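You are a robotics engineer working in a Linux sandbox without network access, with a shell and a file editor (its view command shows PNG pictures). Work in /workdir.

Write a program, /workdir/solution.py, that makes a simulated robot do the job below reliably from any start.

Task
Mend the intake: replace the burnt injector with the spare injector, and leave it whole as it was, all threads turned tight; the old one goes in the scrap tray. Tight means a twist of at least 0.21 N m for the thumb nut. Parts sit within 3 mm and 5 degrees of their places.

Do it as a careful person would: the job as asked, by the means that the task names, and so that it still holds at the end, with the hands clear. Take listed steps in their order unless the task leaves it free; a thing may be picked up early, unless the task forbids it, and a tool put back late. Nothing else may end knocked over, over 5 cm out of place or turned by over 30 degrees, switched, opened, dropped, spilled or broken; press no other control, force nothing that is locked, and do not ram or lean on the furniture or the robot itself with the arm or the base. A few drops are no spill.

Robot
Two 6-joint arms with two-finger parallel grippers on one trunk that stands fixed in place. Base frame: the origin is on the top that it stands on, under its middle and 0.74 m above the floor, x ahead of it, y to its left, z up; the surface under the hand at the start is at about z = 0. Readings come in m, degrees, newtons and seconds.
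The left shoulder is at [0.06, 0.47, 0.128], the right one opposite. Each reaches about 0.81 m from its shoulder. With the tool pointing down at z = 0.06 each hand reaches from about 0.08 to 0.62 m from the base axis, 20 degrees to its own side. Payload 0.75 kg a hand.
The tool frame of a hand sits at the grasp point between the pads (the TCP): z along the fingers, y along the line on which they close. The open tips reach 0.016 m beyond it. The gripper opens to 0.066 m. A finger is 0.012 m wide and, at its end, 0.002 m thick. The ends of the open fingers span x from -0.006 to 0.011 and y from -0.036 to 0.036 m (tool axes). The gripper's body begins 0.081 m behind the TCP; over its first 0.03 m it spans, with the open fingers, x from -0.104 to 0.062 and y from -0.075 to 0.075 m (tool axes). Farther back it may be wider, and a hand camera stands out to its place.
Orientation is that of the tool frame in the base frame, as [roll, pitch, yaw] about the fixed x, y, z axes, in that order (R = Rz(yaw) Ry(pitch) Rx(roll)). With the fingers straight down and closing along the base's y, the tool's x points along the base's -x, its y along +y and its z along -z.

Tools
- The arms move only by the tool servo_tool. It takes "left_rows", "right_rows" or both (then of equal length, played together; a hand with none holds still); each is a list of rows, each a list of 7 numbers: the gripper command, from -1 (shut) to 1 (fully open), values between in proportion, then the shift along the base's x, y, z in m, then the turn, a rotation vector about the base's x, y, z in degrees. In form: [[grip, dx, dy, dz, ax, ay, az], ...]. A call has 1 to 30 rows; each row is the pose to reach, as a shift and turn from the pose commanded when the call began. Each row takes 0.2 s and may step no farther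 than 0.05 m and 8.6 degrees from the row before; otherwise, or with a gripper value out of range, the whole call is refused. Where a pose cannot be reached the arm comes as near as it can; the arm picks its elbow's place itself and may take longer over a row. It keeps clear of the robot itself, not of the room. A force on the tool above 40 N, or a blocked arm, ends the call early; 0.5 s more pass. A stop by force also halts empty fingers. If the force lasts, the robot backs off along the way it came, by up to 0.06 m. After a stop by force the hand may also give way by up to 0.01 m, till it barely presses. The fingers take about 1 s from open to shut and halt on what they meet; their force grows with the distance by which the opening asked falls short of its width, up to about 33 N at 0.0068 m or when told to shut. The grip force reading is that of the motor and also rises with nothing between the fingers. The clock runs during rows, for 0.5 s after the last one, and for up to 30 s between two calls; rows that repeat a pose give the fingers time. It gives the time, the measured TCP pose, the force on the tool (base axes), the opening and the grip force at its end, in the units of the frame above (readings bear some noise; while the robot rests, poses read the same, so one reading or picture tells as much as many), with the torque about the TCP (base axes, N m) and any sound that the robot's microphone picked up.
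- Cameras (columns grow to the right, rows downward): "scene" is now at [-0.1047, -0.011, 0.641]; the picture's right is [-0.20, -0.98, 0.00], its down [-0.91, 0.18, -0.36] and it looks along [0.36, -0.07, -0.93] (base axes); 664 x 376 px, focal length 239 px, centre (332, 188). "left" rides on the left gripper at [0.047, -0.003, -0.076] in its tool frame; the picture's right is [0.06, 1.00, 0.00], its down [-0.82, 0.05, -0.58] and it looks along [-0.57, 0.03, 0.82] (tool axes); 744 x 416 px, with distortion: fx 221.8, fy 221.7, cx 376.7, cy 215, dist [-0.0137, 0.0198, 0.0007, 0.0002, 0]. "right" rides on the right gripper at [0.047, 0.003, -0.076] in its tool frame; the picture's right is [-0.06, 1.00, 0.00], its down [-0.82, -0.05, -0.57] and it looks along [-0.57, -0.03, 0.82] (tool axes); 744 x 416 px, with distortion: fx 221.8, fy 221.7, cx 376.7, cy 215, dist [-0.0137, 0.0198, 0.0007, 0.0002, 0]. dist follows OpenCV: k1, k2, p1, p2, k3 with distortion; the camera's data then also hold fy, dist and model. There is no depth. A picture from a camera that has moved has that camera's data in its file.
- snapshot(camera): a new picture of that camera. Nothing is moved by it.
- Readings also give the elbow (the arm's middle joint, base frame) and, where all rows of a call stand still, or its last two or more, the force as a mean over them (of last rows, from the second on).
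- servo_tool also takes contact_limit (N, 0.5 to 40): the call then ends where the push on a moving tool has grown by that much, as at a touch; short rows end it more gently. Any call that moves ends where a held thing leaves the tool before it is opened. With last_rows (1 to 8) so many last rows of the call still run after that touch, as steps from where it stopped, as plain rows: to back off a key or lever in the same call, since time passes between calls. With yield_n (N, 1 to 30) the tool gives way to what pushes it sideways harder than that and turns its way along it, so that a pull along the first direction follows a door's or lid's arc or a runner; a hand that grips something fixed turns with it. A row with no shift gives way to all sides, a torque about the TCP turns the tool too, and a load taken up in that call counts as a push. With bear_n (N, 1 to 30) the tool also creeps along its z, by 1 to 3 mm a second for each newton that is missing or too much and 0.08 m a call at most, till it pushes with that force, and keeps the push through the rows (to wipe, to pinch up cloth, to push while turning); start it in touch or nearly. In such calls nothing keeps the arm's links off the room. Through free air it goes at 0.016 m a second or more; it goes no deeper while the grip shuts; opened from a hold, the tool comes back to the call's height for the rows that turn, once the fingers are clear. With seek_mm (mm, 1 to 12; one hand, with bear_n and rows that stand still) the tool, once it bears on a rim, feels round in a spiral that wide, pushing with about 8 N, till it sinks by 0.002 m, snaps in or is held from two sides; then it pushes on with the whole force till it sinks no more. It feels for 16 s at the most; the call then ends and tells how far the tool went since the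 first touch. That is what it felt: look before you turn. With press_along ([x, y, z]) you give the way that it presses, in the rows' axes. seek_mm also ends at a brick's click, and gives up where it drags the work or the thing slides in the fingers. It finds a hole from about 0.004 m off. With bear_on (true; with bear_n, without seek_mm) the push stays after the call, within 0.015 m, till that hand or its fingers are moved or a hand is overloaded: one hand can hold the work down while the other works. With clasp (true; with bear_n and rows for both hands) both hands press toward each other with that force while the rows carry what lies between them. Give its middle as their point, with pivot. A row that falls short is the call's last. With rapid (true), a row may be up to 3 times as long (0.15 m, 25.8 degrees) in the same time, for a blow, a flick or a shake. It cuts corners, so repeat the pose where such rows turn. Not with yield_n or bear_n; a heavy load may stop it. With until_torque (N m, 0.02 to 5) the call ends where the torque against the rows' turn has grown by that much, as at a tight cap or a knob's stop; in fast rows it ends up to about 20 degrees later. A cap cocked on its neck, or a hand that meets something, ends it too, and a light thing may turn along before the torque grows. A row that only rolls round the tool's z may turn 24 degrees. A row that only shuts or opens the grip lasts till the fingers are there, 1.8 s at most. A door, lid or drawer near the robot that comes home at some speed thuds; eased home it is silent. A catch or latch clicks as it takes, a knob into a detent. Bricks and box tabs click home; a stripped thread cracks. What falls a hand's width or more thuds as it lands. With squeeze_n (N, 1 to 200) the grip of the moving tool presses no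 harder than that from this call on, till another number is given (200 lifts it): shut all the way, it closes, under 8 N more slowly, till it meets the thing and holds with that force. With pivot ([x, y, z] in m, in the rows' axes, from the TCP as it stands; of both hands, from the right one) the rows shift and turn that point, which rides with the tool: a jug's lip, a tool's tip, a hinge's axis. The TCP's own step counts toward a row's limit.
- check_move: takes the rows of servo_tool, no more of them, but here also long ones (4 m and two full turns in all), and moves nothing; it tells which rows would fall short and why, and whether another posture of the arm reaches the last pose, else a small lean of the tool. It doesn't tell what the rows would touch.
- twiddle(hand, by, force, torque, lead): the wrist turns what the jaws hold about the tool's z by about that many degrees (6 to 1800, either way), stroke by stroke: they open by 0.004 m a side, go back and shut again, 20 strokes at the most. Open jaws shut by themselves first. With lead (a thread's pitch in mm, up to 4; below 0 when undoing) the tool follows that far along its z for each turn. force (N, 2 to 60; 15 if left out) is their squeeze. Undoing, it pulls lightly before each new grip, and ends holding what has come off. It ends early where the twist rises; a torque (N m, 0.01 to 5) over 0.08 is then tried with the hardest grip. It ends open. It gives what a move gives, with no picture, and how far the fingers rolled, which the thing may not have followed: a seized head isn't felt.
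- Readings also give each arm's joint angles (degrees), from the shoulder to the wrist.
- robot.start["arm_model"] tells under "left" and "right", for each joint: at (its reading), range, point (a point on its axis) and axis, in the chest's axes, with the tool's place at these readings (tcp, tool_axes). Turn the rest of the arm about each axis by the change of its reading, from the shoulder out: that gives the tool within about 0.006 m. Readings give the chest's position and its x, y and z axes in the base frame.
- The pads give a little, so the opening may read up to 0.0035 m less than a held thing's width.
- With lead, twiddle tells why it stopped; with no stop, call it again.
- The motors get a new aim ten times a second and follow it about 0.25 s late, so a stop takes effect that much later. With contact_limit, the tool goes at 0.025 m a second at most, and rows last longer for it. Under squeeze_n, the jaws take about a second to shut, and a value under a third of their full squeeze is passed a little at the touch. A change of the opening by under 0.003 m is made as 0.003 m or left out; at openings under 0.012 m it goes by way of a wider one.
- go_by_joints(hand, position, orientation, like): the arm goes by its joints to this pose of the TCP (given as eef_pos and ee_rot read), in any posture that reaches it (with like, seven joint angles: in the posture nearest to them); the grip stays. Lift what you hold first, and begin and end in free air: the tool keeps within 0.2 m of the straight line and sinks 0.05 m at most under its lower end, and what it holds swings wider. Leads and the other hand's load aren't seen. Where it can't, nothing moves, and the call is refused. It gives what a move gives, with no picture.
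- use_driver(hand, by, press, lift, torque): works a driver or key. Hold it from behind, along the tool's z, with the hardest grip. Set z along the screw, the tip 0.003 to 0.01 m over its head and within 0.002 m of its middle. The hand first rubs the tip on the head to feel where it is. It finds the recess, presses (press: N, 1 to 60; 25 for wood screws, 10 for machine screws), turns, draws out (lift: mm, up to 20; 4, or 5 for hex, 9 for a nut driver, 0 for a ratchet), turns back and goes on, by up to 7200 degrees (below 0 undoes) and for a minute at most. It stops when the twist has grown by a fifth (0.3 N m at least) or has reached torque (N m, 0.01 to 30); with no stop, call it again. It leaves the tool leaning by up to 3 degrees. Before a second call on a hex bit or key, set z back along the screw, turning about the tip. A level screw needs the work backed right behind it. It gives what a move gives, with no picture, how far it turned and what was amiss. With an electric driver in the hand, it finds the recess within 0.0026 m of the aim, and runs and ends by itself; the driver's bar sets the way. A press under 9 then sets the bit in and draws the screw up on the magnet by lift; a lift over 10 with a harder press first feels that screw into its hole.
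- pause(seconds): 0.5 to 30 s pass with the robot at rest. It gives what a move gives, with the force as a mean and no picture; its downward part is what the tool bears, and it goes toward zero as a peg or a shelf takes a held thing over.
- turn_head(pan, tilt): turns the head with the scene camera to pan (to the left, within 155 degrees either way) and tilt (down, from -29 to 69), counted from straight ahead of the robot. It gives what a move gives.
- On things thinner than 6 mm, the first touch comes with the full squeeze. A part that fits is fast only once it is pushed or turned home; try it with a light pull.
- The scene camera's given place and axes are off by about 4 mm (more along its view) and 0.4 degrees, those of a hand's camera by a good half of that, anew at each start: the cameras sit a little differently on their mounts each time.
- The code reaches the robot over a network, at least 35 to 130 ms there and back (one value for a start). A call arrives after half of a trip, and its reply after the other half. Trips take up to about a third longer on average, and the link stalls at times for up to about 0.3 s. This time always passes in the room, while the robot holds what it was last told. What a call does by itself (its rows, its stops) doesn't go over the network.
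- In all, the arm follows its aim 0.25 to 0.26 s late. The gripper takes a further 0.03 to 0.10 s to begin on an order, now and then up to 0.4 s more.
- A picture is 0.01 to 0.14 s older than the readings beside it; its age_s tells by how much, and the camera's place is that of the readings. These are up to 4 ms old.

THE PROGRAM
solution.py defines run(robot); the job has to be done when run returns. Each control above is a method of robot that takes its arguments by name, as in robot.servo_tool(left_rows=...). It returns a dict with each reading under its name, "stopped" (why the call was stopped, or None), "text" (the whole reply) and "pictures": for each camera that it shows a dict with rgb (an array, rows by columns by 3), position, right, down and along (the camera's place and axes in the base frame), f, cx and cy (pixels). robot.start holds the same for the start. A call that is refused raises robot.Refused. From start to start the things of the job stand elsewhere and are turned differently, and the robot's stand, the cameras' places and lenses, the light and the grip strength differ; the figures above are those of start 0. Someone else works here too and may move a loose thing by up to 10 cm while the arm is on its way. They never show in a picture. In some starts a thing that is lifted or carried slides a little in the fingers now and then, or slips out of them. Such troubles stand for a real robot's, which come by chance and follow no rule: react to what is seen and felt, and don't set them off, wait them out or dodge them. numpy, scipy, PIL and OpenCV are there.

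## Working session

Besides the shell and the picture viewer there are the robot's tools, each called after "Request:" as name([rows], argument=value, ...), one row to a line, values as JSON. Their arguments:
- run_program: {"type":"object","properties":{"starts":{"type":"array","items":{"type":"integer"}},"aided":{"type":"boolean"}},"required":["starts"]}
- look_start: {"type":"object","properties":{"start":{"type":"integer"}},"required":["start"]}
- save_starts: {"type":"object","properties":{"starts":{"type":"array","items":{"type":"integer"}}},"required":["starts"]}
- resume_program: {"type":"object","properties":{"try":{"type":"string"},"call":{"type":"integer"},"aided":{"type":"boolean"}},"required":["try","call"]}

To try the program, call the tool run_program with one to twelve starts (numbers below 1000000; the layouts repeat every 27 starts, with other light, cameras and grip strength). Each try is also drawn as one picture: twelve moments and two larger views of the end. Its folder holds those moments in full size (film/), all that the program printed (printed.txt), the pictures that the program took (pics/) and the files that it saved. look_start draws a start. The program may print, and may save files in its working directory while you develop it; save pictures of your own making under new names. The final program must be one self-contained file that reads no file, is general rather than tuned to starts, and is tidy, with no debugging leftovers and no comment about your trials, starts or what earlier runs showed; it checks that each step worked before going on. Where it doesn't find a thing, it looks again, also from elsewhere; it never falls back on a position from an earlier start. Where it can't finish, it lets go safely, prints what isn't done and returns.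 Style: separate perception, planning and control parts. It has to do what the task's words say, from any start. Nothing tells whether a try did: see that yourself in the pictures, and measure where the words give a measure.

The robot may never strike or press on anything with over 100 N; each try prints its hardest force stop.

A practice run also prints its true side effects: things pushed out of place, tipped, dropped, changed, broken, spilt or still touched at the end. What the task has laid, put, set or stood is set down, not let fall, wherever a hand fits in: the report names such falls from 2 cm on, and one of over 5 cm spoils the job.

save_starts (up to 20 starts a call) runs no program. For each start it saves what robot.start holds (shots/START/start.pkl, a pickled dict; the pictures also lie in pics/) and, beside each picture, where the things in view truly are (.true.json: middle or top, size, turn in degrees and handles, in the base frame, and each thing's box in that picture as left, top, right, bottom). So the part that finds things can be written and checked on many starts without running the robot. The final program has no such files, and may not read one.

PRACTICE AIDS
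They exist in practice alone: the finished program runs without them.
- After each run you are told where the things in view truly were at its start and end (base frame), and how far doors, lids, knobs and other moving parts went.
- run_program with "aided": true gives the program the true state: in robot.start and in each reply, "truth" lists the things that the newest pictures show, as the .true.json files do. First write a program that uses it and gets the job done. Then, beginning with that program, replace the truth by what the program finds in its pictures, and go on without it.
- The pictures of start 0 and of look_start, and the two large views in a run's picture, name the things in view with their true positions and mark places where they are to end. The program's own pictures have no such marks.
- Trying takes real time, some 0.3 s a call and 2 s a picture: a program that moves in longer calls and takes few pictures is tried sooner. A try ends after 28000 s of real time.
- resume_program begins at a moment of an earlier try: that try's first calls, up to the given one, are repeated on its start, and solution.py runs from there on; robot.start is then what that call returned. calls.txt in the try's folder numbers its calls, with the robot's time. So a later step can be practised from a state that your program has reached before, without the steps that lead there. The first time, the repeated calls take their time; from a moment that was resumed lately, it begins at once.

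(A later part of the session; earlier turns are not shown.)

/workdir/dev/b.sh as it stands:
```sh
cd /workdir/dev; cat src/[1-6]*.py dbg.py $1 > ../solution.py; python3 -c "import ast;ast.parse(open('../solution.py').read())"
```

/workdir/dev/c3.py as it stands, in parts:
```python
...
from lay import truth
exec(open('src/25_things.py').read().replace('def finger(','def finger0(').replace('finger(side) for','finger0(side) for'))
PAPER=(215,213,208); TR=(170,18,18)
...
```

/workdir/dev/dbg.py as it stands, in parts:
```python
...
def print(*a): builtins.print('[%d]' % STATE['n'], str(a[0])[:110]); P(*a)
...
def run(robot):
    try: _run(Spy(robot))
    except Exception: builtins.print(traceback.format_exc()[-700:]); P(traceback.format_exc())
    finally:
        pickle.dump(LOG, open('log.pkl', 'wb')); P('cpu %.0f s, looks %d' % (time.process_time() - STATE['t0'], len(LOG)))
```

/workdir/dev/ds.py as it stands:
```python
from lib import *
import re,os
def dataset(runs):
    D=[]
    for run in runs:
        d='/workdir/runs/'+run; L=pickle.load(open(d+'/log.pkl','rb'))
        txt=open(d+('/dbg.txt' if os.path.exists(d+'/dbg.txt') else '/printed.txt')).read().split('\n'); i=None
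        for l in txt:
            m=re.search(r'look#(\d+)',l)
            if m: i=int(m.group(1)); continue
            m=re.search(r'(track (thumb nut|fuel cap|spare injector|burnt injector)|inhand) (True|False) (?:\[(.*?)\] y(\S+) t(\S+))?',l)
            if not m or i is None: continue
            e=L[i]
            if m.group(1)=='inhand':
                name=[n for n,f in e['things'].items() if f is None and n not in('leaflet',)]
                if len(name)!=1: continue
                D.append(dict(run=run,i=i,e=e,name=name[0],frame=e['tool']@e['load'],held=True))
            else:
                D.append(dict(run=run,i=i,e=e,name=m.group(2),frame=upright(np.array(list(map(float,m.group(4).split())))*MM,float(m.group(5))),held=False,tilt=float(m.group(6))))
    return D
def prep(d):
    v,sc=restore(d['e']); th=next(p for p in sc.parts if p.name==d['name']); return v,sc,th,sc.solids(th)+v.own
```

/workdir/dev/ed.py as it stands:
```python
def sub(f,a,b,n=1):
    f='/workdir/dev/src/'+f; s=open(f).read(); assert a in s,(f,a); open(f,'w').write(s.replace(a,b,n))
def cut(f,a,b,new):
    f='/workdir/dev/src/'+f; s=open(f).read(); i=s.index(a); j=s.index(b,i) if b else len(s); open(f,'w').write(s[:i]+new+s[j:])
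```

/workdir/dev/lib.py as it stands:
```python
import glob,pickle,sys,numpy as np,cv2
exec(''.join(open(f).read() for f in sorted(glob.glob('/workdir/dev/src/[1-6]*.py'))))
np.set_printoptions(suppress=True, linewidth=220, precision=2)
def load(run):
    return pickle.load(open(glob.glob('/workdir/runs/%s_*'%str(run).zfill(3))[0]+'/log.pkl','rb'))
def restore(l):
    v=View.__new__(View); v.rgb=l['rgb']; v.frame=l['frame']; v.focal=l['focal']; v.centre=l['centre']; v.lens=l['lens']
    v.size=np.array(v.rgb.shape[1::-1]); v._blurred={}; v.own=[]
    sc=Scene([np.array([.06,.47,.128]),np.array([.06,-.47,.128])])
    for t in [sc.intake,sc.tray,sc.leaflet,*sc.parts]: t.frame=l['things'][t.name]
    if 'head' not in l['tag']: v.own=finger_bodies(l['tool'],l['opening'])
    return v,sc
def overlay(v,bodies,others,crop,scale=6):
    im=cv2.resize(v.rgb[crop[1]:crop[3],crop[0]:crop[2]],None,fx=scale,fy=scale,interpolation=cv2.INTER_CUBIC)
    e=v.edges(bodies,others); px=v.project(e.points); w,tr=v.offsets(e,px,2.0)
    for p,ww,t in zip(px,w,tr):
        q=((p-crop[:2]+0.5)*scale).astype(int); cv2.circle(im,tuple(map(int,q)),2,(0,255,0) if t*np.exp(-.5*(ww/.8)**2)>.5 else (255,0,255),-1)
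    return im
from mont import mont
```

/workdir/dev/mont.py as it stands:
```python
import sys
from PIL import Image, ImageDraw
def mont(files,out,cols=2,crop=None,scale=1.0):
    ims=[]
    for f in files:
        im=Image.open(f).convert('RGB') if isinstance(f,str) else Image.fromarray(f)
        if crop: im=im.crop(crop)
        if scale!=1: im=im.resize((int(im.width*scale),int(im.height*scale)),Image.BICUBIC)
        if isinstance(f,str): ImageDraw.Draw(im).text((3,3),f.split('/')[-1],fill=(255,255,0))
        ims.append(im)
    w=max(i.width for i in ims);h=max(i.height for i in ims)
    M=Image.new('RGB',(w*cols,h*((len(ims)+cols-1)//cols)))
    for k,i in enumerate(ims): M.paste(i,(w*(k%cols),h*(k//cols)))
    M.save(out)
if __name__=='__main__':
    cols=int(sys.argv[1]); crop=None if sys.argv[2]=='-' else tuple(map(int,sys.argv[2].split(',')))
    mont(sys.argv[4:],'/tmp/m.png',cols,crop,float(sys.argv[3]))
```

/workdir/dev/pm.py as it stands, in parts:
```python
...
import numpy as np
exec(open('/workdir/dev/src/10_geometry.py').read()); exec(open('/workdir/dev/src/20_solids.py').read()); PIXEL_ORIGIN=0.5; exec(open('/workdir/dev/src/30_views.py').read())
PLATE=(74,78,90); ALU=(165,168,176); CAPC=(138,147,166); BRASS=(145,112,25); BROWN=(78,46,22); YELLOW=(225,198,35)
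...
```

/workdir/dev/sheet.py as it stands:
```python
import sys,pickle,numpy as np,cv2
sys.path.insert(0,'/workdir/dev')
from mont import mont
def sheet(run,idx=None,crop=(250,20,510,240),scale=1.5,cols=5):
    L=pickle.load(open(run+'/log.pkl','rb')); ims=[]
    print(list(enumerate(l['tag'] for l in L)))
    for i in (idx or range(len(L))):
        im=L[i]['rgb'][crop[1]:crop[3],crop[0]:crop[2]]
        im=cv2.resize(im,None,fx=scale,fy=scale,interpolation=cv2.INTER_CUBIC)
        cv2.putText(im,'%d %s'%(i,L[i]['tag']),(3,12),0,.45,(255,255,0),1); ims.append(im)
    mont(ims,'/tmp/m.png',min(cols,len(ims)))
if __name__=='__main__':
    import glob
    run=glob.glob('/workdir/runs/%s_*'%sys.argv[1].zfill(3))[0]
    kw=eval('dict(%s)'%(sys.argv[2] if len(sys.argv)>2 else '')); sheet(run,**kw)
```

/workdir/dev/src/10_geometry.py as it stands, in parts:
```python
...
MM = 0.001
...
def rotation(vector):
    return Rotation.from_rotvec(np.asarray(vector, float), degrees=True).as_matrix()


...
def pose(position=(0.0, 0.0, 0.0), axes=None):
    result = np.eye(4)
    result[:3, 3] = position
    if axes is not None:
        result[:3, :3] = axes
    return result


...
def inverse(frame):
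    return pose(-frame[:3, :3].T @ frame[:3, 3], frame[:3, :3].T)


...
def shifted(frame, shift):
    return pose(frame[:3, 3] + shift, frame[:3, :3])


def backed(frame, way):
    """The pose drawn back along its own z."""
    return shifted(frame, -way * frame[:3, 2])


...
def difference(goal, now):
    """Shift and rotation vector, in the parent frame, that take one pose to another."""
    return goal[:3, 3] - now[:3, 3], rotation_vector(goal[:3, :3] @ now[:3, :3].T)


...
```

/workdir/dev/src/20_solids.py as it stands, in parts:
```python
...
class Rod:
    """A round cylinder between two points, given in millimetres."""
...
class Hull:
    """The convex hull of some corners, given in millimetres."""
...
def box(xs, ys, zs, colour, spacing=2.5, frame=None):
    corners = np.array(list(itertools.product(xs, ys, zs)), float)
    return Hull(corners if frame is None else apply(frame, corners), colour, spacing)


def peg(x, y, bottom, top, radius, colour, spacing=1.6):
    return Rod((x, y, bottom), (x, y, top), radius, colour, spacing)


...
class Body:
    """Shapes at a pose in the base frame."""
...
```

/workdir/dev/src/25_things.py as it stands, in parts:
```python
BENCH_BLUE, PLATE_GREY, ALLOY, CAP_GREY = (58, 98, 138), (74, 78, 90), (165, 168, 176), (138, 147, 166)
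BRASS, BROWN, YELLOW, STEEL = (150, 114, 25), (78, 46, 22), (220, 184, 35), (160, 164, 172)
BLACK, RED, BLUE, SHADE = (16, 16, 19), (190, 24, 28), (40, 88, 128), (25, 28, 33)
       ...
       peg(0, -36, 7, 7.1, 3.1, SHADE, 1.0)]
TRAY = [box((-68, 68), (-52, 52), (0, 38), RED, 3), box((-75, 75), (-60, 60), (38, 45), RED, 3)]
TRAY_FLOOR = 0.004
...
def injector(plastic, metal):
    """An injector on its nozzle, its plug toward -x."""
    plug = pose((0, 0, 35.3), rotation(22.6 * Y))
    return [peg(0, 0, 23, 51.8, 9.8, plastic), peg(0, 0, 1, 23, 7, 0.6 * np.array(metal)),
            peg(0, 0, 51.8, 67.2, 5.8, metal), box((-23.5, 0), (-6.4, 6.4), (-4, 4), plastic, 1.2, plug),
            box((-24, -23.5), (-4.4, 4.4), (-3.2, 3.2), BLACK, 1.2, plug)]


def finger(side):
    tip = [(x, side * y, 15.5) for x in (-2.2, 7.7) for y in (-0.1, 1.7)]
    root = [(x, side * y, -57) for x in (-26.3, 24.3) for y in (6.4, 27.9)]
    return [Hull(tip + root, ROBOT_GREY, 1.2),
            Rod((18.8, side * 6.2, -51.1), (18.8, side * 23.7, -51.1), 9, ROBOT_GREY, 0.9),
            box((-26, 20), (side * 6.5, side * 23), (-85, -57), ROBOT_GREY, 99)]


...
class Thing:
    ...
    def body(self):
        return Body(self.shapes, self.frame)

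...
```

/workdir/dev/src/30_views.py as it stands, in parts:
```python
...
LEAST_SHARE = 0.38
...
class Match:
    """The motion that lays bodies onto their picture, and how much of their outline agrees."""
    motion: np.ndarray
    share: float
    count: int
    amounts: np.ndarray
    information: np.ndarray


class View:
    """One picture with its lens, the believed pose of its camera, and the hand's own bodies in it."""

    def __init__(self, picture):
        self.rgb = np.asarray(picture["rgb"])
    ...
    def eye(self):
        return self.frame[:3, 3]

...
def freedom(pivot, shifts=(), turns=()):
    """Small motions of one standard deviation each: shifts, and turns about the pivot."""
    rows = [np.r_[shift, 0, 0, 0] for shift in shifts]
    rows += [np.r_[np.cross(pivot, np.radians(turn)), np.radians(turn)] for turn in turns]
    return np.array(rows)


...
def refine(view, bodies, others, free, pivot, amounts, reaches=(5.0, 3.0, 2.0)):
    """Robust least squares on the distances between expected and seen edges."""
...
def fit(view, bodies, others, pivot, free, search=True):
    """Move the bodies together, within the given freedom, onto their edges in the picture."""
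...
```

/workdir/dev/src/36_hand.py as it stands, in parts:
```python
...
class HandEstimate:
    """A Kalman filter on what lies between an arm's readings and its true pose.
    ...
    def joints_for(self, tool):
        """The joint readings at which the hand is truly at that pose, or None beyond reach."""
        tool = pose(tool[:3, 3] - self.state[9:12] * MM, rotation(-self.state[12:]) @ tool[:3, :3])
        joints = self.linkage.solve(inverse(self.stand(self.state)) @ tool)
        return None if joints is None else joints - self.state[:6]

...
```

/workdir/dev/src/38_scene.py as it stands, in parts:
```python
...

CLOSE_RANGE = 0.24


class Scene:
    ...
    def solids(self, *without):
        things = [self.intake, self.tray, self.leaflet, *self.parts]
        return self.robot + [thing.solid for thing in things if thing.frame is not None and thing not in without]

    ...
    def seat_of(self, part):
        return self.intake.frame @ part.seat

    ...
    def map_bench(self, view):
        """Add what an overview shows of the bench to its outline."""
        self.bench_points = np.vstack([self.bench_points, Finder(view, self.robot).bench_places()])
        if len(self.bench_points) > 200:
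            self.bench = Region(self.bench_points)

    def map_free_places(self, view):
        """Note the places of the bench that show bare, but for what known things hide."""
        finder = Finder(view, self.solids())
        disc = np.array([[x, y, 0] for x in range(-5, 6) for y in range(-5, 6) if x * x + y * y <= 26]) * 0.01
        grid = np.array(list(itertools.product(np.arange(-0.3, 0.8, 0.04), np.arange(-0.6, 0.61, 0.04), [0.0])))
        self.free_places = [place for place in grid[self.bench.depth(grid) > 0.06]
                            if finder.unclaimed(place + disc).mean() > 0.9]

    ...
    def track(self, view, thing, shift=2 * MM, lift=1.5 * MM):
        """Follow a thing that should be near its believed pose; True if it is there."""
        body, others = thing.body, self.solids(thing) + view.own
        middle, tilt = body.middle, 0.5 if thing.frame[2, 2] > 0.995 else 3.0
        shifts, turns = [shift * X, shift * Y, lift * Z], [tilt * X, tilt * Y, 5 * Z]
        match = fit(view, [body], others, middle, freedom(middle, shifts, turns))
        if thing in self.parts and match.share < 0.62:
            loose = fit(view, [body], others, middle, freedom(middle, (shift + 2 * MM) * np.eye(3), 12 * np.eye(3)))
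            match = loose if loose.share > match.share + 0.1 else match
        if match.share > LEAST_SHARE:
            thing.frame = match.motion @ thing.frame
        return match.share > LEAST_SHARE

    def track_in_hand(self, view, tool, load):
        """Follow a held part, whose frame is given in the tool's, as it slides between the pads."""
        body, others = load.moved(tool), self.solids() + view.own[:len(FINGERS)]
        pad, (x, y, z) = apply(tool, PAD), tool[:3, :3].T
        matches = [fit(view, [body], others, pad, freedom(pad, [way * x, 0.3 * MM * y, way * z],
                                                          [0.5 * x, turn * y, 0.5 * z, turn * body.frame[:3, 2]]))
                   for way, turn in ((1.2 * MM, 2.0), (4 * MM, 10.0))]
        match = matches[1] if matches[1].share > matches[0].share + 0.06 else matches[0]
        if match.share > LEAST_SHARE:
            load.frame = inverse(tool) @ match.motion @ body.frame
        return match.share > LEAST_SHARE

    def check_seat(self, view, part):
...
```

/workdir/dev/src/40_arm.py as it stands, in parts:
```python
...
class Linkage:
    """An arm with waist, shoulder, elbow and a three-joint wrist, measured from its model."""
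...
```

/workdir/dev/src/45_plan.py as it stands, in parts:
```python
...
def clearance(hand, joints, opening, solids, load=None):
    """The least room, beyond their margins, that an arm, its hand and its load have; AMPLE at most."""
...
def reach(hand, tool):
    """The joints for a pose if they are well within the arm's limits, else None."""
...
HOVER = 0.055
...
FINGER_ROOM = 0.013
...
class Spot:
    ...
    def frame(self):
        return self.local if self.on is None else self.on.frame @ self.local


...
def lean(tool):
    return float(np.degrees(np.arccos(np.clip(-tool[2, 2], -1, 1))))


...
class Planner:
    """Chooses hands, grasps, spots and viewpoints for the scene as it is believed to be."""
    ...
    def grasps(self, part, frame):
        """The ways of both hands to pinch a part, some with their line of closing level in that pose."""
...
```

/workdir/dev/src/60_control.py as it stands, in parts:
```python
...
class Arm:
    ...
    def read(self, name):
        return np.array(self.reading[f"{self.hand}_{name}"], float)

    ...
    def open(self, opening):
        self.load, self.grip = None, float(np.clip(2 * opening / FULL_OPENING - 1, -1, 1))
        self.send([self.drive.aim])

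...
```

```bash
cd /workdir/dev; cat > t4.py <<'EOF'
from ds import *
import lib
D=[d for d in dataset(['020_start0','021_start1','021_start3']) if d.get('tilt',0)<1.5]
D=[d for d in D if d['run']!='020_start0' or d['i']<60]
for d in D:
    if d['held'] : continue
    v,sc,th,oth=prep(d)
    for off in ([0.02,0.025,0],[-0.03,0.01,0]):
        b=Body(th.shapes,shifted(d['frame'],np.array(off))); fr=freedom(b.middle,3*MM*np.eye(3),12*np.eye(3)); m=fit(v,[b],oth,b.middle,fr)
        if m.share>.36:
            s,t=difference(m.motion@b.frame,d['frame']); print(d['name'],d['run'],d['i'],'%.2f'%m.share,m.count,(s*1000).round(),t.round(),m.amounts.round(1))
EOF
OMP_NUM_THREADS=1 python3 t4.py &
cat > t5.py <<'EOF'
from ds import *
import lib
from scipy.optimize import minimize
D=[d for d in dataset(['020_start0','021_start1','021_start3']) if d.get('tilt',0)<1.5]
D=[d for d in D if d['run']!='020_start0' or d['i']<60]
def cap(p):
    return [peg(0, 0, 0, p[0]-p[1], p[2], CAP_GREY), Rod((0, 0, p[3]), (0, p[4], p[3]), p[5], CAP_GREY),
       Hull([(s*w,y,z) for s in(-1,1) for w,y in((p[6],0),(p[7],-36)) for z in (1,p[8])], CAP_GREY, 1.6), peg(0, -36, 1, p[8], p[9], CAP_GREY),
       peg(0, -36, p[8], p[8]+.1, p[10], SHADE, 1.0)]
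P0=np.array([22.7,0,11,17.9,35.8,4.1,8,9.6,7,9.6,3.1])
C=[(d,)+prep(d) for d in D if d['name']=='fuel cap'][::2]
def score(p):
    sh=cap(p); S=[]
    for d,v,sc,th,oth in C:
        b=Body(sh,d['frame']); S.append(refine(v,[b],oth,freedom(b.middle,.6*MM*np.eye(3),[.3*X,.3*Y,1*Z]),b.middle,np.zeros(6),(3.,2.)).share)
    return np.mean(S)
p=P0.copy(); best=score(p); print(best)
for step in (.6,.3):
  for k in (6,7,9,0,2,3,4,5,8,10):
    for s in (step,-step):
        while True:
            q=p.copy(); q[k]+=s; c=score(q)
            if c>best+.001: p,best=q,c
            else: break
  print(p,best,flush=True)
EOF
OMP_NUM_THREADS=1 python3 t5.py; wait
```

```text
0.6693836878947044
[22.7  0.  11.  17.3 35.8  4.1  6.8  9.6  7.6  9.6  3.1] 0.6984744971975339
[22.7  0.  11.  17.3 35.8  4.1  6.5  9.9  7.3  9.9  3.4] 0.7185972066643578
burnt injector 020_start0 22 0.39 56 [12. 26.  5.] [-6. 21.  8.] [ 1.8  1.8  0.8 -0.5  1.7  0.6]
burnt injector 020_start0 23 0.56 34 [16. 30.  2.] [  5.   9. -16.] [ 0.5  0.2  0.3  0.4  0.7 -1.4]
thumb nut 021_start1 4 0.60 9 [27. 23.  0.] [-5.  4. -2.] [ 3.1  0.2  0.1 -0.4  0.4 -0.2]
fuel cap 021_start1 19 0.38 98 [-19.   3.  -2.] [  1. -27.   7.] [ 1.9 -2.3 -1.   0.1 -2.3  0.6]
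fuel cap 021_start1 34 0.40 101 [-18.   4.  -1.] [  2. -30.   7.] [ 2.  -2.3 -1.   0.2 -2.5  0.6]
fuel cap 021_start1 36 0.37 99 [-20.   3.  -4.] [ -1. -20.   4.] [ 1.9 -2.4 -1.7 -0.1 -1.7  0.4]
spare injector 021_start3 41 0.43 137 [13. 29. -9.] [ 17.  -4. -20.] [-3.7 -2.  -3.6  1.4 -0.4 -1.6]
```

```bash
cd /workdir/dev; cat > t6.py <<'EOF'
from ds import *
import lib,sys
D=[d for d in dataset(['020_start0','021_start1','021_start3']) if 'injector' in d['name']]
D=[d for d in D if (d['run']!='020_start0' or d['i']<44) and d.get('tilt',0)<1.5]
def inj(p,plastic,metal):
    plug = pose((0, 0, p[8]), rotation(p[9] * Y))
    return [peg(0, 0, p[0], p[1], p[2], plastic), peg(0, 0, 1, p[0], p[3], 0.6 * np.array(metal)),
            peg(0, 0, p[1], p[4], p[5], metal), box((-p[10], 0), (-p[11], p[11]), (-p[12], p[13]), plastic, 1.2, plug),
            box((-p[10]-p[16], -p[10]), (-p[14], p[14]), (-p[15], p[17]), BLACK, 1.2, plug)]
P0=np.array([23,51.8,9.8,7,67.2,5.8,0,0,35.3,22.6,23.5,6.4,4,4,4.4,3.2,.5,3.2])
C=[(d,)+prep(d) for d in D]
def ev(p,tilt=.3):
    S=[];T=[]
    sh={'spare injector':inj(p,YELLOW,(140,140,140)),'burnt injector':inj(p,BROWN,(52,36,22))}
    for d,v,sc,th,oth in C:
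        b=Body(sh[d['name']],d['frame']); m=refine(v,[b],oth,freedom(b.middle,np.diag([.8,.8,.5 if tilt<1 else 2])*MM,[tilt*X,tilt*Y,1*Z]),b.middle,np.zeros(6),(3.,2.) if tilt<1 else (3,2,2,2))
        S.append(m.share); T.append(np.degrees((m.motion@b.frame)[2,:2]))
    return np.mean(S),np.array(T)
p=P0.copy(); best=ev(p)[0]; print(len(C),best,ev(p,6)[1].mean(0),ev(p,6)[1].std(0))
for step in (.6,.3):
  for k in (4,5,1,2,0,3,8,9,10,11,12,13,14,15,17):
    for s in (step,-step):
        while True:
            q=p.copy(); q[k]+=s*(3 if k==9 else 1); c=ev(q)[0]
            if c>best+.001: p,best=q,c
            else: break
  T=ev(p,6)[1]; print(p,best,T.mean(0),T.std(0),flush=True)
EOF
OMP_NUM_THREADS=1 python3 t6.py
```

```text
39 0.6378575183365741 [0.28 0.24] [0.85 0.81]
[22.4 51.8  9.8  6.4 67.2  5.8  0.   0.  35.3 20.8 23.5  6.4  4.   3.4  4.4  3.2  0.5  3.2] 0.6530612270116543 [0.29 0.24] [0.97 0.98]
[22.4 51.2  9.8  6.4 66.9  5.8  0.   0.  35.6 20.8 23.5  6.4  4.   3.4  4.4  3.2  0.5  3.2] 0.6649953619855391 [0.33 0.26] [0.84 0.99]
```

```bash
cd /workdir/dev; python3 - <<'EOF'
from ed import *
cut('25_things.py',"CAP = [","TRAY = [",'''CAP = [peg(0, 0, 0, 22.7, 11, CAP_GREY), Rod((0, 0, 17.4), (0, 35.8, 17.4), 4.1, CAP_GREY),
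       Hull([(s * x, y, z) for s in (-1, 1) for x, y in ((6.6, 0), (9.8, -36)) for z in (1, 7.3)], CAP_GREY, 1.6),
       peg(0, -36, 1, 7.3, 9.8, CAP_GREY), peg(0, -36, 7.3, 7.4, 3.3, SHADE, 1.0)]
''')
cut('25_things.py',"    plug = pose((0, 0, 35.3)","def finger(",'''    plug = pose((0, 0, 35.5), rotation(21 * Y))
    return [peg(0, 0, 22.5, 51.4, 9.8, plastic), peg(0, 0, 1, 22.5, 6.6, 0.6 * np.array(metal)),
            peg(0, 0, 51.4, 67, 5.8, metal), box((-23.5, 0), (-6.4, 6.4), (-4, 3.5), plastic, 1.2, plug),
            box((-24, -23.5), (-4.4, 4.4), (-3.2, 3.2), BLACK, 1.2, plug)]


''')
sub('30_views.py','''    amounts: np.ndarray
    information: np.ndarray
''','''    amounts: np.ndarray
    information: np.ndarray

    @property
    def merit(self):
        """The share, less for a match that rests on few edges or lies far from what was expected."""
        return self.share * min(1.0, self.count / 45) - 0.008 * self.amounts @ self.amounts
''')
sub('38_scene.py','''        if thing in self.parts and match.share < 0.62:
            loose = fit(view, [body], others, middle, freedom(middle, (shift + 2 * MM) * np.eye(3), 12 * np.eye(3)))
            match = loose if loose.share > match.share + 0.1 else match
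        if match.share > LEAST_SHARE:
            thing.frame = match.motion @ thing.frame
        return match.share > LEAST_SHARE
''','''        if thing in self.parts and match.merit < 0.62:
            loose = fit(view, [body], others, middle, freedom(middle, (shift + 3 * MM) * np.eye(3), 12 * np.eye(3)))
            match = loose if loose.merit > match.merit + 0.08 else match
        if match.merit > LEAST_MERIT:
            thing.frame = match.motion @ thing.frame
        return match.merit > LEAST_MERIT
''')
sub('38_scene.py','''        match = matches[1] if matches[1].share > matches[0].share + 0.06 else matches[0]
        if match.share > LEAST_SHARE:
            load.frame = inverse(tool) @ match.motion @ body.frame
        return match.share > LEAST_SHARE
''','''        match = matches[1] if matches[1].merit > matches[0].merit + 0.04 else matches[0]
        if match.merit > LEAST_MERIT:
            load.frame = inverse(tool) @ match.motion @ body.frame
        return match.merit > LEAST_MERIT
''')
sub('38_scene.py',"CLOSE_RANGE = 0.24\n","CLOSE_RANGE = 0.24\nLEAST_MERIT = 0.34\n")
EOF
sh b.sh
```

```text
(no output)
```

Request:
run_program(starts=[2,5,6,8,10,23], aided=true)

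```text
start 2: the program ran to its end; ended at 461 s after 325 calls; force stops 0; side effects: none; picture: runs/022_start2/film.png
truly, at the start (base frame, m): spare injector middle [0.061, 0.229, 0.034], turned -28.0 degrees; fuel cap middle [0.12, -0.055, 0.133], turned -90.0 degrees; thumb nut middle [0.12, -0.086, 0.143], turned -90.0 degrees; burnt injector middle [0.113, -0.05, 0.1], turned -90.0 degrees; intake scrap top [0.024, -0.244, 0.004], turned -51.0 degrees; injector change leaflet middle [0.385, -0.115, 0.133], turned -96.0 degrees; scrap tray middle [0.024, -0.244, 0.023], turned -51.0 degrees
truly, at the end (base frame, m): spare injector middle [0.113, -0.05, 0.1], turned -89.0 degrees; fuel cap middle [0.12, -0.056, 0.133], turned -90.0 degrees; thumb nut middle [0.12, -0.086, 0.144], turned 107.0 degrees; burnt injector middle [0.028, -0.25, 0.038], turned 39.0 degrees; intake scrap top [0.024, -0.244, 0.004], turned -51.0 degrees
[323] The intake is mended.

start 5: the program ran to its end; ended at 536 s after 367 calls; force stops 0; side effects: none; picture: runs/022_start5/film.png
truly, at the start (base frame, m): spare injector middle [0.346, -0.319, 0.034], turned 99.0 degrees; fuel cap middle [0.38, -0.145, 0.133], turned 90.0 degrees; thumb nut middle [0.38, -0.114, 0.143], turned 90.0 degrees; burnt injector middle [0.387, -0.15, 0.1], turned 90.0 degrees; intake scrap top [0.404, 0.162, 0.004], turned 101.0 degrees; injector change leaflet middle [0.194, -0.148, 0.133], turned 87.0 degrees
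truly, at the end (base frame, m): spare injector middle [0.387, -0.15, 0.1], turned 91.0 degrees; fuel cap middle [0.38, -0.144, 0.133], turned 91.0 degrees; thumb nut middle [0.38, -0.114, 0.143], turned 10.0 degrees; burnt injector middle [0.41, 0.154, 0.038], turned 43.0 degrees; intake scrap top [0.404, 0.162, 0.004], turned 101.0 degrees; injector change leaflet middle [0.194, -0.148, 0.133], turned 87.0 degrees
[365] The intake is mended.

start 6: the program ran to its end; ended at 450 s after 332 calls; force stops 0; side effects: none; picture: runs/022_start6/film.png
truly, at the start (base frame, m): spare injector middle [0.125, 0.224, 0.037], turned 12.0 degrees; fuel cap middle [0.12, -0.055, 0.133], turned -90.0 degrees; thumb nut middle [0.12, -0.086, 0.143], turned -90.0 degrees; burnt injector middle [0.113, -0.05, 0.1], turned -90.0 degrees; intake scrap top [0.045, -0.216, 0.004], turned -108.0 degrees; injector change leaflet middle [0.369, -0.101, 0.133], turned -76.0 degrees; scrap tray middle [0.045, -0.216, 0.023], turned -108.0 degrees
truly, at the end (base frame, m): spare injector middle [0.113, -0.05, 0.1], turned -90.0 degrees; fuel cap middle [0.12, -0.056, 0.133], turned -90.0 degrees; thumb nut middle [0.12, -0.086, 0.143], turned 93.0 degrees; burnt injector middle [0.037, -0.214, 0.038], turned -109.0 degrees; intake scrap top [0.045, -0.216, 0.004], turned -108.0 degrees
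[330] The intake is mended.

start 8: the program ran to its end; ended at 491 s after 319 calls; force stops 0; side effects: none; picture: runs/022_start8/film.png
truly, at the start (base frame, m): spare injector middle [0.072, 0.079, 0.034], turned 47.0 degrees; fuel cap middle [0.12, -0.005, 0.133], turned -90.0 degrees; thumb nut middle [0.12, -0.036, 0.143], turned -90.0 degrees; burnt injector middle [0.113, 0.0, 0.1], turned -90.0 degrees; intake scrap top [0.063, -0.166, 0.004], turned -79.0 degrees; scrap tray middle [0.063, -0.166, 0.023], turned -79.0 degrees; injector change leaflet middle [0.324, 0.051, 0.133], turned -77.0 degrees
truly, at the end (base frame, m): spare injector middle [0.113, 0.0, 0.1], turned -90.0 degrees; fuel cap middle [0.12, -0.005, 0.133], turned -90.0 degrees; thumb nut middle [0.12, -0.036, 0.143], turned 98.0 degrees; burnt injector middle [0.056, -0.163, 0.038], turned -109.0 degrees; intake scrap top [0.063, -0.166, 0.004], turned -79.0 degrees
[317] The intake is mended.

start 10: the program ran to its end; ended at 444 s after 308 calls; force stops 0; side effects: none; picture: runs/022_start10/film.png
truly, at the start (base frame, m): spare injector middle [0.188, 0.04, 0.034], turned -87.0 degrees; fuel cap middle [0.03, 0.105, 0.133], turned 90.0 degrees; thumb nut middle [0.03, 0.136, 0.143], turned 90.0 degrees; burnt injector middle [0.037, 0.1, 0.1], turned 90.0 degrees; intake scrap top [0.118, 0.255, 0.004], turned 87.0 degrees; scrap tray middle [0.118, 0.255, 0.023], turned 87.0 degrees
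truly, at the end (base frame, m): spare injector middle [0.037, 0.1, 0.1], turned 90.0 degrees; fuel cap middle [0.03, 0.106, 0.133], turned 90.0 degrees; thumb nut middle [0.03, 0.136, 0.144], turned -75.0 degrees; burnt injector middle [0.117, 0.247, 0.038], turned -5.0 degrees; intake scrap top [0.118, 0.255, 0.004], turned 87.0 degrees; scrap tray middle [0.118, 0.255, 0.023], turned 87.0 degrees
[306] The intake is mended.

start 23: the program ran to its end; ended at 252 s after 161 calls; force stops 0; side effects: none; picture: runs/022_start23/film.png
truly, at the start (base frame, m): spare injector middle [0.168, 0.196, 0.009], turned 47.0 degrees; fuel cap middle [0.12, 0.095, 0.133], turned -90.0 degrees; thumb nut middle [0.12, 0.064, 0.143], turned -90.0 degrees; burnt injector middle [0.113, 0.1, 0.1], turned -90.0 degrees; intake scrap top [0.044, -0.171, 0.004], turned -55.0 degrees
truly, at the end (base frame, m): spare injector middle [0.168, 0.196, 0.009], turned 47.0 degrees; fuel cap middle [0.249, 0.27, 0.012], turned -135.0 degrees; thumb nut middle [0.12, 0.29, 0.02], turned -136.0 degrees; burnt injector middle [0.033, -0.147, 0.038], turned 155.0 degrees
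[142] Setback while trying to fit the spare injector: no hand can take the spare injector.
[144] Setback while trying to fit the spare injector: no hand can take the spare injector.
[146] Setback while trying to fit the spare injector: no hand can take the spare injector.
[148] Setback while trying to fit the spare injector: no hand can take the spare injector.
[150] Setback while trying to fit the spare injector: no hand can take the spare injector.
[152] Setback while trying to fit the spare injector: no hand can take the spare injector.
[154] Setback while trying to fit the spare injector: no hand can take the spare injector.
[156] Setback while trying to fit the spare injector: no hand can take the spare injector.
[158] Setback while trying to fit the spare injector: no hand can take the spare injector.
[160] Setback while trying to fit the spare injector: no hand can take the spare injector.
[160] Stopped: could not fit the spare injector. Not done: fit the spare injector and the fuel cap; turn the thumb n
```

```bash
cd /workdir/dev; cat > rep.py <<'EOF'
import sys,glob,re
for r in sys.argv[1:]:
  for d in sorted(glob.glob('/workdir/runs/%s*'%r.zfill(3))):
    print('==',d.split('/')[-1]); T=open(d+'/dbg.txt').read().split('\n'); pr=[]
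    for l in T:
        if re.search(r'Setback|Stopped|could not|Traceback|Error|File |TEXT',l) or ('STOP' in l and 'torque grew' not in l) or ('TRANSFER' in l and (not re.search("'lean [0-2]'",l) or 'stop None' not in l)): print('  ',l.rstrip()[:150])
        m=re.search(r'press (\w+) from \[(.*?)\] to \[(.*?)\]',l)
        if m: pr.append('%.0f>%.0f'%(float(m.group(2).split()[2]),float(m.group(3).split()[2])))
    turns=[l for l in T if '  turn ' in l][-2:]
    print('   press',' '.join(pr),'| tight',[re.sub(r'.*turn (\w+) j7 (\S+).*Tz (\S+) .*y(\S+) t.*',r'\1 j\2 T\3 y\4',l) for l in turns],T[-2][11:])
EOF
python3 rep.py 22 | grep -v "no hand can"; grep -E "spare" ../runs/022_start23/dbg.txt | head -12 | cut -c1-200
```

```text
== 022_start10
   [ 88  141] TRANSFER fuel cap ('left', 'lean 30', 'yaw -89', 0.022, np.float64(2.6)) stop None 0.1s
   [174  253] TRANSFER fuel cap ('left', 'lean 30', 'yaw -91', 0.022, np.float64(2.7)) stop None 0.1s
   press 5>-0 2>2 4>-0 27>0 23>0 10>-1 | tight ['True j-92 T-0.24 y-75.0', 'True j-1 T-0.19 y-75.0'] cpu 55 s, looks 58
== 022_start2
   press 5>-1 5>-0 5>2 28>20 27>2 24>-0 11>-1 | tight ['True j84 T-0.22 y108.0', 'True j22 T-0.02 y107.0'] cpu 55 s, looks 59
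== 022_start23
   [115  169] TRANSFER burnt injector ('left', 'lean 15', 'yaw -0', 0.0196, np.float64(2.2)) stop None 0.7s
   [142  210] TRANSFER spare injector None stop None 0.1s
   [144  214] TRANSFER spare injector None stop None 0.1s
   [146  218] TRANSFER spare injector None stop None 0.1s
   [148  222] TRANSFER spare injector None stop None 0.1s
   [150  226] TRANSFER spare injector None stop None 0.1s
   [152  230] TRANSFER spare injector None stop None 0.1s
   [154  233] TRANSFER spare injector None stop None 0.1s
   [156  237] TRANSFER spare injector None stop None 0.1s
   [158  241] TRANSFER spare injector None stop None 0.1s
   [160  245] TRANSFER spare injector None stop None 0.1s
   [160  245] Stopped: could not fit the spare injector. Not done: fit the spare injector and the fuel cap; turn the thumb nut on tight.
   press 21>-1 6>-0 6>3 | tight ['False j159 T-0.13 y26.0', 'False j160 T-0.08 y-14.0'] cpu 55 s, looks 36
== 022_start5
   [128  189] TRANSFER burnt injector ('left', 'lean 60', 'yaw 90', 0.0116, np.float64(10.3)) stop None 9.1s
   [191  290] TRANSFER spare injector ('right', 'lean 3', 'yaw 179', 0.0196, np.float64(1.2)) stop None 0.5s
   press 22>14 20>-1 4>-1 6>2 25>1 26>20 26>-0 23>-1 10>-1 | tight ['True j110 T-0.22 y11.0', 'True j24 T-0.12 y10.0'] cpu 69 s, looks 66
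== 022_start6
   press 4>-0 6>0 6>1 25>22 27>20 25>22 28>1 23>-0 10>-1 | tight ['True j100 T-0.18 y94.0', 'True j10 T-0.18 y93.0'] cpu 56 s, looks 61
== 022_start8
   press 5>0 4>1 4>1 29>0 20>-0 9>-1 | tight ['True j103 T-0.11 y113.0', 'True j37 T-0.16 y98.0'] cpu 54 s, looks 58
[  4    4]   find#0 spare injector True [155.9 230.4   9.7] y45.8 t89.9 0.68/59 0.57/39 0.56/54 0.46/48 0.56/50 TRUE [168. 196.   9.] y47.0 t90
[142  210]   track spare injector True [155.5 229.5   9.5] y46.6 t89.0 0.52/171 0.57/173 TRUE [168. 196.   9.] y47.0 t90
[142  210]   find#26 spare injector True [155.5 229.5   9.5] y46.6 t89.0 0.52/172 0.37/175 0.20/173 0.29/140 0.24/155 0.52/171 0.57/173 TRUE [168. 196.   9.] y47.0 t90
[142  210] TRANSFER spare injector None stop None 0.1s
[142  210] Setback while trying to fit the spare injector: no hand can take the spare injector.
[144  214]   track spare injector True [155.1 229.9   9.6] y46.7 t88.9 0.52/174 0.55/167 TRUE [168. 196.   9.] y47.0 t90
[144  214]   find#27 spare injector True [155.1 229.9   9.6] y46.7 t88.9 0.51/176 0.17/179 0.36/178 0.26/155 0.27/157 0.52/174 0.55/167 TRUE [168. 196.   9.] y47.0 t90
[144  214] TRANSFER spare injector None stop None 0.1s
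[144  214] Setback while trying to fit the spare injector: no hand can take the spare injector.
[146  218]   track spare injector True [155.  229.9  10.6] y46.5 t90.4 0.53/172 0.59/157 TRUE [168. 196.   9.] y47.0 t90
[146  218]   find#28 spare injector True [155.  229.9  10.6] y46.5 t90.4 0.51/173 0.39/176 0.17/182 0.28/141 0.26/158 0.53/172 0.59/157 TRUE [168. 196.   9.] y47.0 t90
[146  218] TRANSFER spare injector None stop None 0.1s
```

```bash
cd /workdir/dev; cat >> lib.py <<'EOF'
def planner_at(run,i):
    d='/workdir/runs/'+run; L=pickle.load(open(d+'/log.pkl','rb')); v,sc=restore(L[i])
    st=pickle.load(open('/workdir/shots/%d/start.pkl'%(int(run.split('start')[1])%27),'rb'))
    hands={h:HandEstimate(Linkage(st['arm_model'][h],np.array(st['chest position']))) for h in ('left','right')}
    v0,s0=restore(L[0]); sc.map_bench(v0); keep=[p.frame for p in sc.parts]
    for p in sc.parts[:3]: p.frame=sc.seat_of(p)
    sc.spare.frame=L[3]['things']['spare injector']; sc.map_free_places(v0)
    for p,f in zip(sc.parts,keep): p.frame=f
    return Planner(sc,hands),sc,L
def why(pl,g,frame,solids):
    hand=pl.hands[g.hand]; tool=frame@g.frame
    if lean(tool)>pl.MOST_LEAN: return 'lean'
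    out=[]
    for place in (tool,backed(tool,HOVER),shifted(tool,.04*Z)):
        j=reach(hand,place)
        if j is None: return 'reach %s'%(hand.joints_for(place),)
        cs=[clearance(hand,j,g.width+FINGER_ROOM,[])]+[clearance(hand,j,g.width+FINGER_ROOM,[b]) for b in solids]
        out.append('%d:%.1f'%(np.argmin(cs),min(cs)*1000))
    return out
EOF
cat > t7.py <<'EOF'
from lib import *
pl,sc,L=planner_at('022_start23',27)
print({t.name:None if t.frame is None else (t.frame[:3,3]*1000).round() for t in [sc.intake,sc.tray,sc.leaflet,*sc.parts]})
sol=sc.solids(sc.spare)
for g in pl.grasps(sc.spare,sc.spare.frame):
    w=why(pl,g,sc.spare.frame,sol)
    if w!='lean' and g.hand=='left' and abs((sc.spare.frame@g.frame)[2,1])<.3: print(g.width,round(lean(sc.spare.frame@g.frame)),(sc.spare.frame@g.frame)[:3,0].round(1),w)
EOF
python3 t7.py; python3 sheet.py 22_start23 'idx=[0],crop=(0,0,664,376),scale=1.6' 2>&1 | tail -1 | cut -c1-100; python3 -c "
import sys; sys.path.insert(0,'.')
from sheet import sheet
sheet('/workdir/runs/022_start23',idx=[0],crop=(0,0,664,376),scale=1.8)" >/dev/null
```

```text
{'intake': array([127., 105.,   0.]), 'scrap tray': array([  53., -167.,   -0.]), 'leaflet': array([382., -17.,   0.]), 'thumb nut': array([128., 295.,   4.]), 'fuel cap': array([261., 279.,  -0.]), 'burnt injector': array([  39., -150.,    5.]), 'spare injector': array([155., 229.,  10.])}
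0.0116 44 [ 0.5 -0.5 -0.7] ['4:-2.9', '6:-0.6', '4:14.7']
0.0116 29 [ 0.6 -0.6 -0.5] ['4:-2.0', '4:23.2', '4:14.4']
0.0116 59 [ 0.4 -0.4 -0.9] reach [  56.3    43.53   84.1    11.84  110.3  -169.07]
0.0116 59 [-0.4  0.4  0.9] reach [ 55.1   49.54  66.63  11.87 121.73  12.43]
0.0116 29 [-0.6  0.6  0.5] ['4:-3.1', '6:0.7', '4:14.8']
0.0116 44 [-0.5  0.5  0.7] ['6:-32.4', '6:-43.7', '6:-13.0']
IndexError: list index out of range
```

View /tmp/m.png

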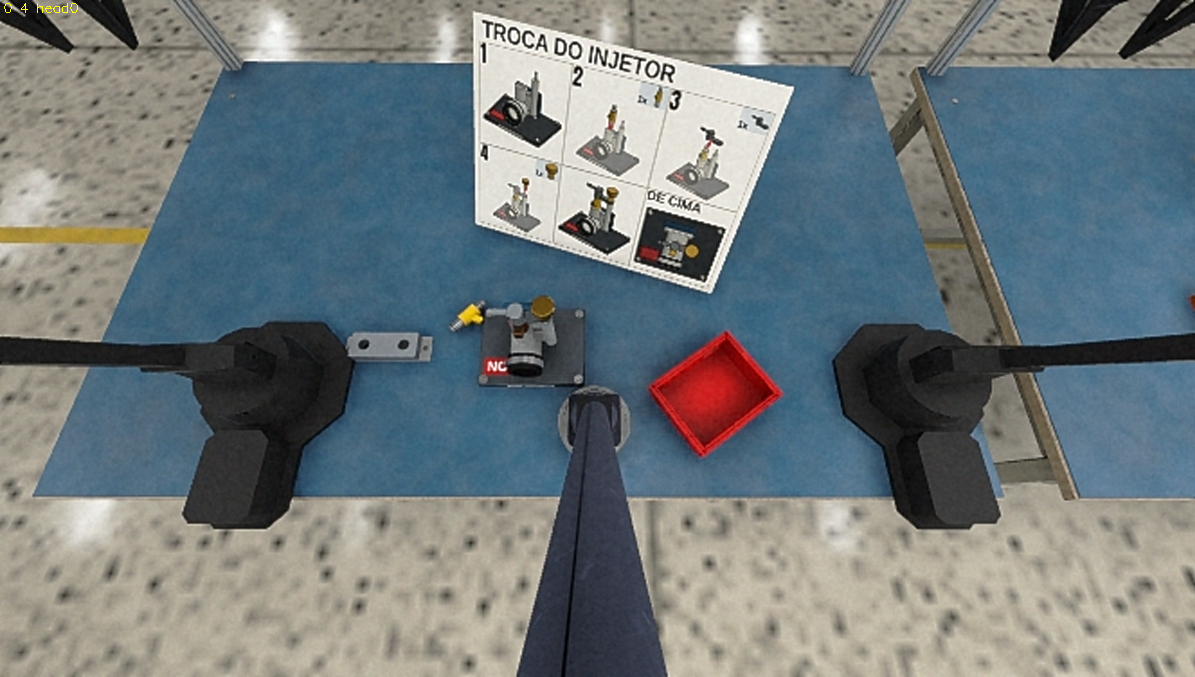

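```bash
cd /workdir/dev; for r in 022_start6 022_start2; do awk '/TRANSFER spare/{f=1} /TRANSFER fuel/{f=0} f' ../runs/$r/dbg.txt | grep -v "look#" | tail -14 | cut -c1-175; echo; done;  awk '/TRANSFER spare/{f=1} /TRANSFER fuel/{f=0} f' ../runs/022_start5/dbg.txt | grep -v "look#" | tail -8 | cut -c1-175; grep -m1 "find.*intake" ../runs/022_start{6,2,5}/dbg.txt | cut -c1-120
```

```text
[150  218]   track spare injector True [121.7 230.8   4.2] y101.7 t0.2 0.76/121 TRUE [125. 224.  37.] y12.0 t0
[153  220]   track spare injector True [121.6 230.6   4.3] y101.9 t0.2 0.61/112 0.60/111 TRUE [125. 224.  37.] y12.0 t0
[154  222]   shut True 18.0 32.9 [122.6 229.6  60.7]
[155  224] SPOT [117.2 -49.9  66.1] y-0.3 t0.0 0.022
[157  228]   inhand True 0.51/107 0.51/109 [-1.  -0.1 -0.5] [-0.  -0.3 -0. ] [116.8 -48.9 101. ] y-0.2 t0.3 TRUE [113. -49. 134.] y-90.0 t0
[159  230]   inhand True 0.46/107 0.46/107 [-0.1  0.  -0.1] [-0.  -0.1  0. ] [117.9 -50.5  90.3] y-0.2 t0.1 TRUE [114. -50. 123.] y-90.0 t1
[164  234]   press True from [ 0.1  0.6 24.6] to [ 0.8 -2.3 22.2] F [ 0.2 -8.5  5.3]
[166  235]   inhand True 0.47/108 0.48/107 [ 0.  -0.  -0.1] [ 0.1 -0.   0.1] [118.6 -51.8  94. ] y-0.2 t0.3 TRUE [114. -52. 128.] y-90.0 t1
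[173  241]   press True from [-0.5  0.4 26.7] to [-0.3 -0.1 20.2] F [ 0.3 -3.  12.7]
[175  242]   inhand True 0.46/108 0.44/105 [ 0.1  0.  -0.1] [-0.   0.  -0.2] [116.9 -48.9  90.9] y-0.2 t0.1 TRUE [113. -49. 124.] y-90.0 t1
[180  246]   press True from [ 0.  -0.6 24.8] to [ 0.5 -1.7 22.5] F [  2.  -11.5   2.3]
[182  247]   inhand True 0.50/110 0.51/110 [-0.  -0.2 -0. ] [ 0.1 -0.   0.1] [119.6 -49.7  94.7] y-0.4 t0.3 TRUE [115. -50. 128.] y-90.0 t1
[195  258]   press True from [ 0.4 -0.5 27.9] to [0.6 0.  0.7] F [ 0.2 -2.6 12.1]
[199  262]   track spare injector True [117.1 -49.9  67.5] y-0.5 t0.0 0.67/100 TRUE [113. -50. 100.] y-90.0 t0

[145  221] TRANSFER spare injector ('left', 'lean 0', 'yaw -117', 0.0196, np.float64(1.0)) stop None 0.8s
[148  227]   track spare injector True [ 60.2 241.    0.3] y62.5 t0.2 0.76/98 TRUE [ 61. 229.  34.] y-28.0 t0
[151  230]   track spare injector True [ 60.3 241.3   1. ] y62.8 t0.3 0.75/109 TRUE [ 61. 229.  34.] y-28.0 t0
[154  232]   track spare injector True [ 60.3 241.2   0.5] y61.3 t0.5 0.59/112 0.58/115 TRUE [ 61. 229.  34.] y-28.0 t0
[157  236]   shut True 18.1 33.1 [ 58.7 238.1  59.6]
[158  238] SPOT [116.  -44.5  66.1] y-0.1 t0.0 0.022
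[160  242]   inhand True 0.49/121 0.50/124 [ 1.2  0.  -0.1] [ 0.1 -0.3 -0.1] [117.9 -43.2 100.1] y-0.2 t0.9 TRUE [115. -49. 133.] y-89.0 t1
[162  244]   inhand True 0.49/116 0.49/114 [-0.  -0.1 -0.1] [ 0.1 -0.2 -0.1] [119.2 -44.9  89.5] y0.2 t0.4 TRUE [116. -51. 122.] y-89.0 t1
[169  250]   press True from [-0.8 -0.8 27.6] to [-0.3 -0.3 19.8] F [-1.  -6.   2.3]
[171  251]   inhand True 0.52/119 0.53/122 [ 0.3  0.1 -0.4] [-0.1  0.1  0.2] [117.8 -43.4  93. ] y-0.3 t0.3 TRUE [114. -49. 125.] y-89.0 t1
[182  261]   press True from [-0.1  0.4 26.9] to [-0. -0.  2.] F [-0.9 -0.8 10.5]
[186  264]   track spare injector True [115.9 -44.8  67. ] y-0.9 t0.1 0.66/99 TRUE [113. -50. 100.] y-89.0 t1

[203  308]   shut True 18.5 32.7 [ 379.8 -154.6  122.4]
[204  310] SPOT [ 382.1 -155.3   66.1] y-179.7 t0.0 0.022
[206  312]   inhand True 0.52/161 0.51/162 [ 0.2 -0.   0.2] [-0.2 -0.3 -0.1] [ 382.1 -154.9  107.5] y-179.8 t0.4 TRUE [ 388. -150.  142.] y90.0 t4
[208  314]   inhand True 0.56/161 0.57/161 [-0.5 -0.   0.3] [-0.2 -0.6  0.4] [ 382.5 -155.8   92.7] y179.7 t0.6 TRUE [ 388. -151.  127.] y90.0 t4
[213  320]   press True from [-0.3 -0.4 26.1] to [ 0.   0.7 20.4] F [3.  5.5 2.9]
[215  320]   inhand True 0.57/159 0.57/159 [ 0.2  0.1 -0. ] [-0.3  0.2  0.3] [ 382.5 -154.4   93.3] y-180.0 t0.2 TRUE [ 388. -150.  128.] y91.0 t3
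[227  331]   press True from [-0.4 -0.6 26.4] to [-0.3  1.2 -0.5] F [0.5 2.  9.4]
[231  335]   track spare injector True [ 382.  -155.3   65.4] y-178.5 t0.1 0.62/137 0.64/131 TRUE [ 387. -150.  100.] y91.0 t1
../runs/022_start6/dbg.txt:[  4    4]   find#0 intake True [117.2 -49.9   0.1] y-0.3 t0.0 0.59/583 0.20/643 0.19/528 0.1
../runs/022_start2/dbg.txt:[  4    6]   find#0 intake True [116.  -44.5   0.1] y-0.1 t0.0 0.66/612 0.24/659 0.20/647 0.2
../runs/022_start5/dbg.txt:[  4    5]   find#0 intake True [ 382.1 -155.3    0.1] y-179.7 t0.0 0.54/598 0.07/719 0.13/65
```

```bash
cd /workdir/dev; awk '/TRANSFER spare/{f=1} /TRANSFER fuel/{f=0} f' ../runs/022_start5/dbg.txt | head -32 | cut -c1-175
```

```text
[160  253] TRANSFER spare injector ('right', 'lean 0', 'yaw 10', 0.0196, np.float64(1.0)) stop None 0.7s
[163  259]   look#29 0.49/521 True [-0.4  0.4  0.3] [ 0.1 -0.1 -0.1]
[163  259]   track spare injector True [ 342.1 -325.2    0.1] y-169.2 t0.3 0.73/102 TRUE [ 346. -319.   34.] y99.0 t0
[165  262]   look#30 0.47/433 True [ 0.1  0.1 -0.2] [-0.3  0.1 -0.1]
[165  262]   track spare injector True [ 342.1 -324.8    0.6] y-170.1 t0.4 0.74/118 TRUE [ 346. -319.   34.] y99.0 t0
[168  265]   look#31 0.48/264 True [-0.6 -0.5  0.9] [0.2 0.1 0.3]
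[168  265]   track spare injector True [ 341.5 -324.8    0.9] y-169.7 t0.5 0.59/114 0.59/117 TRUE [ 346. -319.   34.] y99.0 t0
[169  267]   shut True 18.0 33.5 [ 343.8 -325.6   58.3]
[170  269] SPOT [ 382.1 -155.3   66.1] y-179.7 t0.0 0.022
[172  272]   look#32 0.55/813 True [-0.3  0.2 -0.5] [-0.1  0.3  0. ]
[172  272]   inhand True 0.45/110 0.46/106 [-0.5  0.  -0.7] [-0.2 -0.3  0. ] [ 377.7 -155.9  102.7] y-179.6 t0.1 TRUE [ 382. -150.  136.] y90.0 t1
[174  274]   look#33 0.52/813 True [-0.1 -0.1 -0.2] [0.  0.1 0.1]
[174  274]   inhand True 0.41/119 0.42/112 [ 0.3  0.  -0.5] [-0.1  0.  -0.4] [ 382.3 -154.4   92.2] y-179.1 t0.1 TRUE [ 387. -149.  125.] y90.0 t1
[187  286]   press True from [-0.3 -0.8 25.3] to [0.3 0.5 0.6] F [-2.  -0.1 13.2]
[191  290]   look#34 0.57/861 True [-0.3  0.1  0.4] [ 0.1  0.  -0.1]
[191  290]   track spare injector True [ 380.8 -153.2   64.7] y178.6 t2.9 0.57/104 0.67/95 TRUE [ 387. -150.  100.] y89.0 t0
[191  290] TRANSFER spare injector ('right', 'lean 3', 'yaw 179', 0.0196, np.float64(1.2)) stop None 0.5s
[195  298]   look#35 0.60/929 True [ 0.8 -0.1 -0. ] [ 0.  -0.4  0.1]
[195  298]   track spare injector True [ 380.3 -153.1   65.1] y178.6 t2.9 0.69/132 TRUE [ 387. -150.  100.] y89.0 t0
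[198  302]   look#36 0.62/808 True [ 0.6 -0.4 -0.4] [ 0.   0.  -0.1]
[198  302]   track spare injector True [ 380.6 -153.2   66.1] y178.8 t2.8 0.71/153 TRUE [ 387. -150.  100.] y89.0 t0
[201  305]   look#37 0.62/688 True [ 0.5 -0.1  0. ] [ 0.  -0.1  0. ]
[201  305]   track spare injector True [ 380.7 -153.3   66. ] y178.8 t2.8 0.65/166 TRUE [ 387. -150.  100.] y89.0 t0
[203  308]   shut True 18.5 32.7 [ 379.8 -154.6  122.4]
[204  310] SPOT [ 382.1 -155.3   66.1] y-179.7 t0.0 0.022
[206  312]   look#38 0.60/836 True [-0.1 -0.1  0.1] [-0.  -0.1  0. ]
[206  312]   inhand True 0.52/161 0.51/162 [ 0.2 -0.   0.2] [-0.2 -0.3 -0.1] [ 382.1 -154.9  107.5] y-179.8 t0.4 TRUE [ 388. -150.  142.] y90.0 t4
[208  314]   look#39 0.62/818 True [ 0.2  0.  -0.1] [ 0.1 -0.1 -0.1]
[208  314]   inhand True 0.56/161 0.57/161 [-0.5 -0.   0.3] [-0.2 -0.6  0.4] [ 382.5 -155.8   92.7] y179.7 t0.6 TRUE [ 388. -151.  127.] y90.0 t4
[213  320]   press True from [-0.3 -0.4 26.1] to [ 0.   0.7 20.4] F [3.  5.5 2.9]
[215  320]   look#40 0.63/731 True [ 0.4  0.  -0. ] [-0.1 -0.1  0. ]
[215  320]   inhand True 0.57/159 0.57/159 [ 0.2  0.1 -0. ] [-0.3  0.2  0.3] [ 382.5 -154.4   93.3] y-180.0 t0.2 TRUE [ 388. -150.  128.] y91.0 t3
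```

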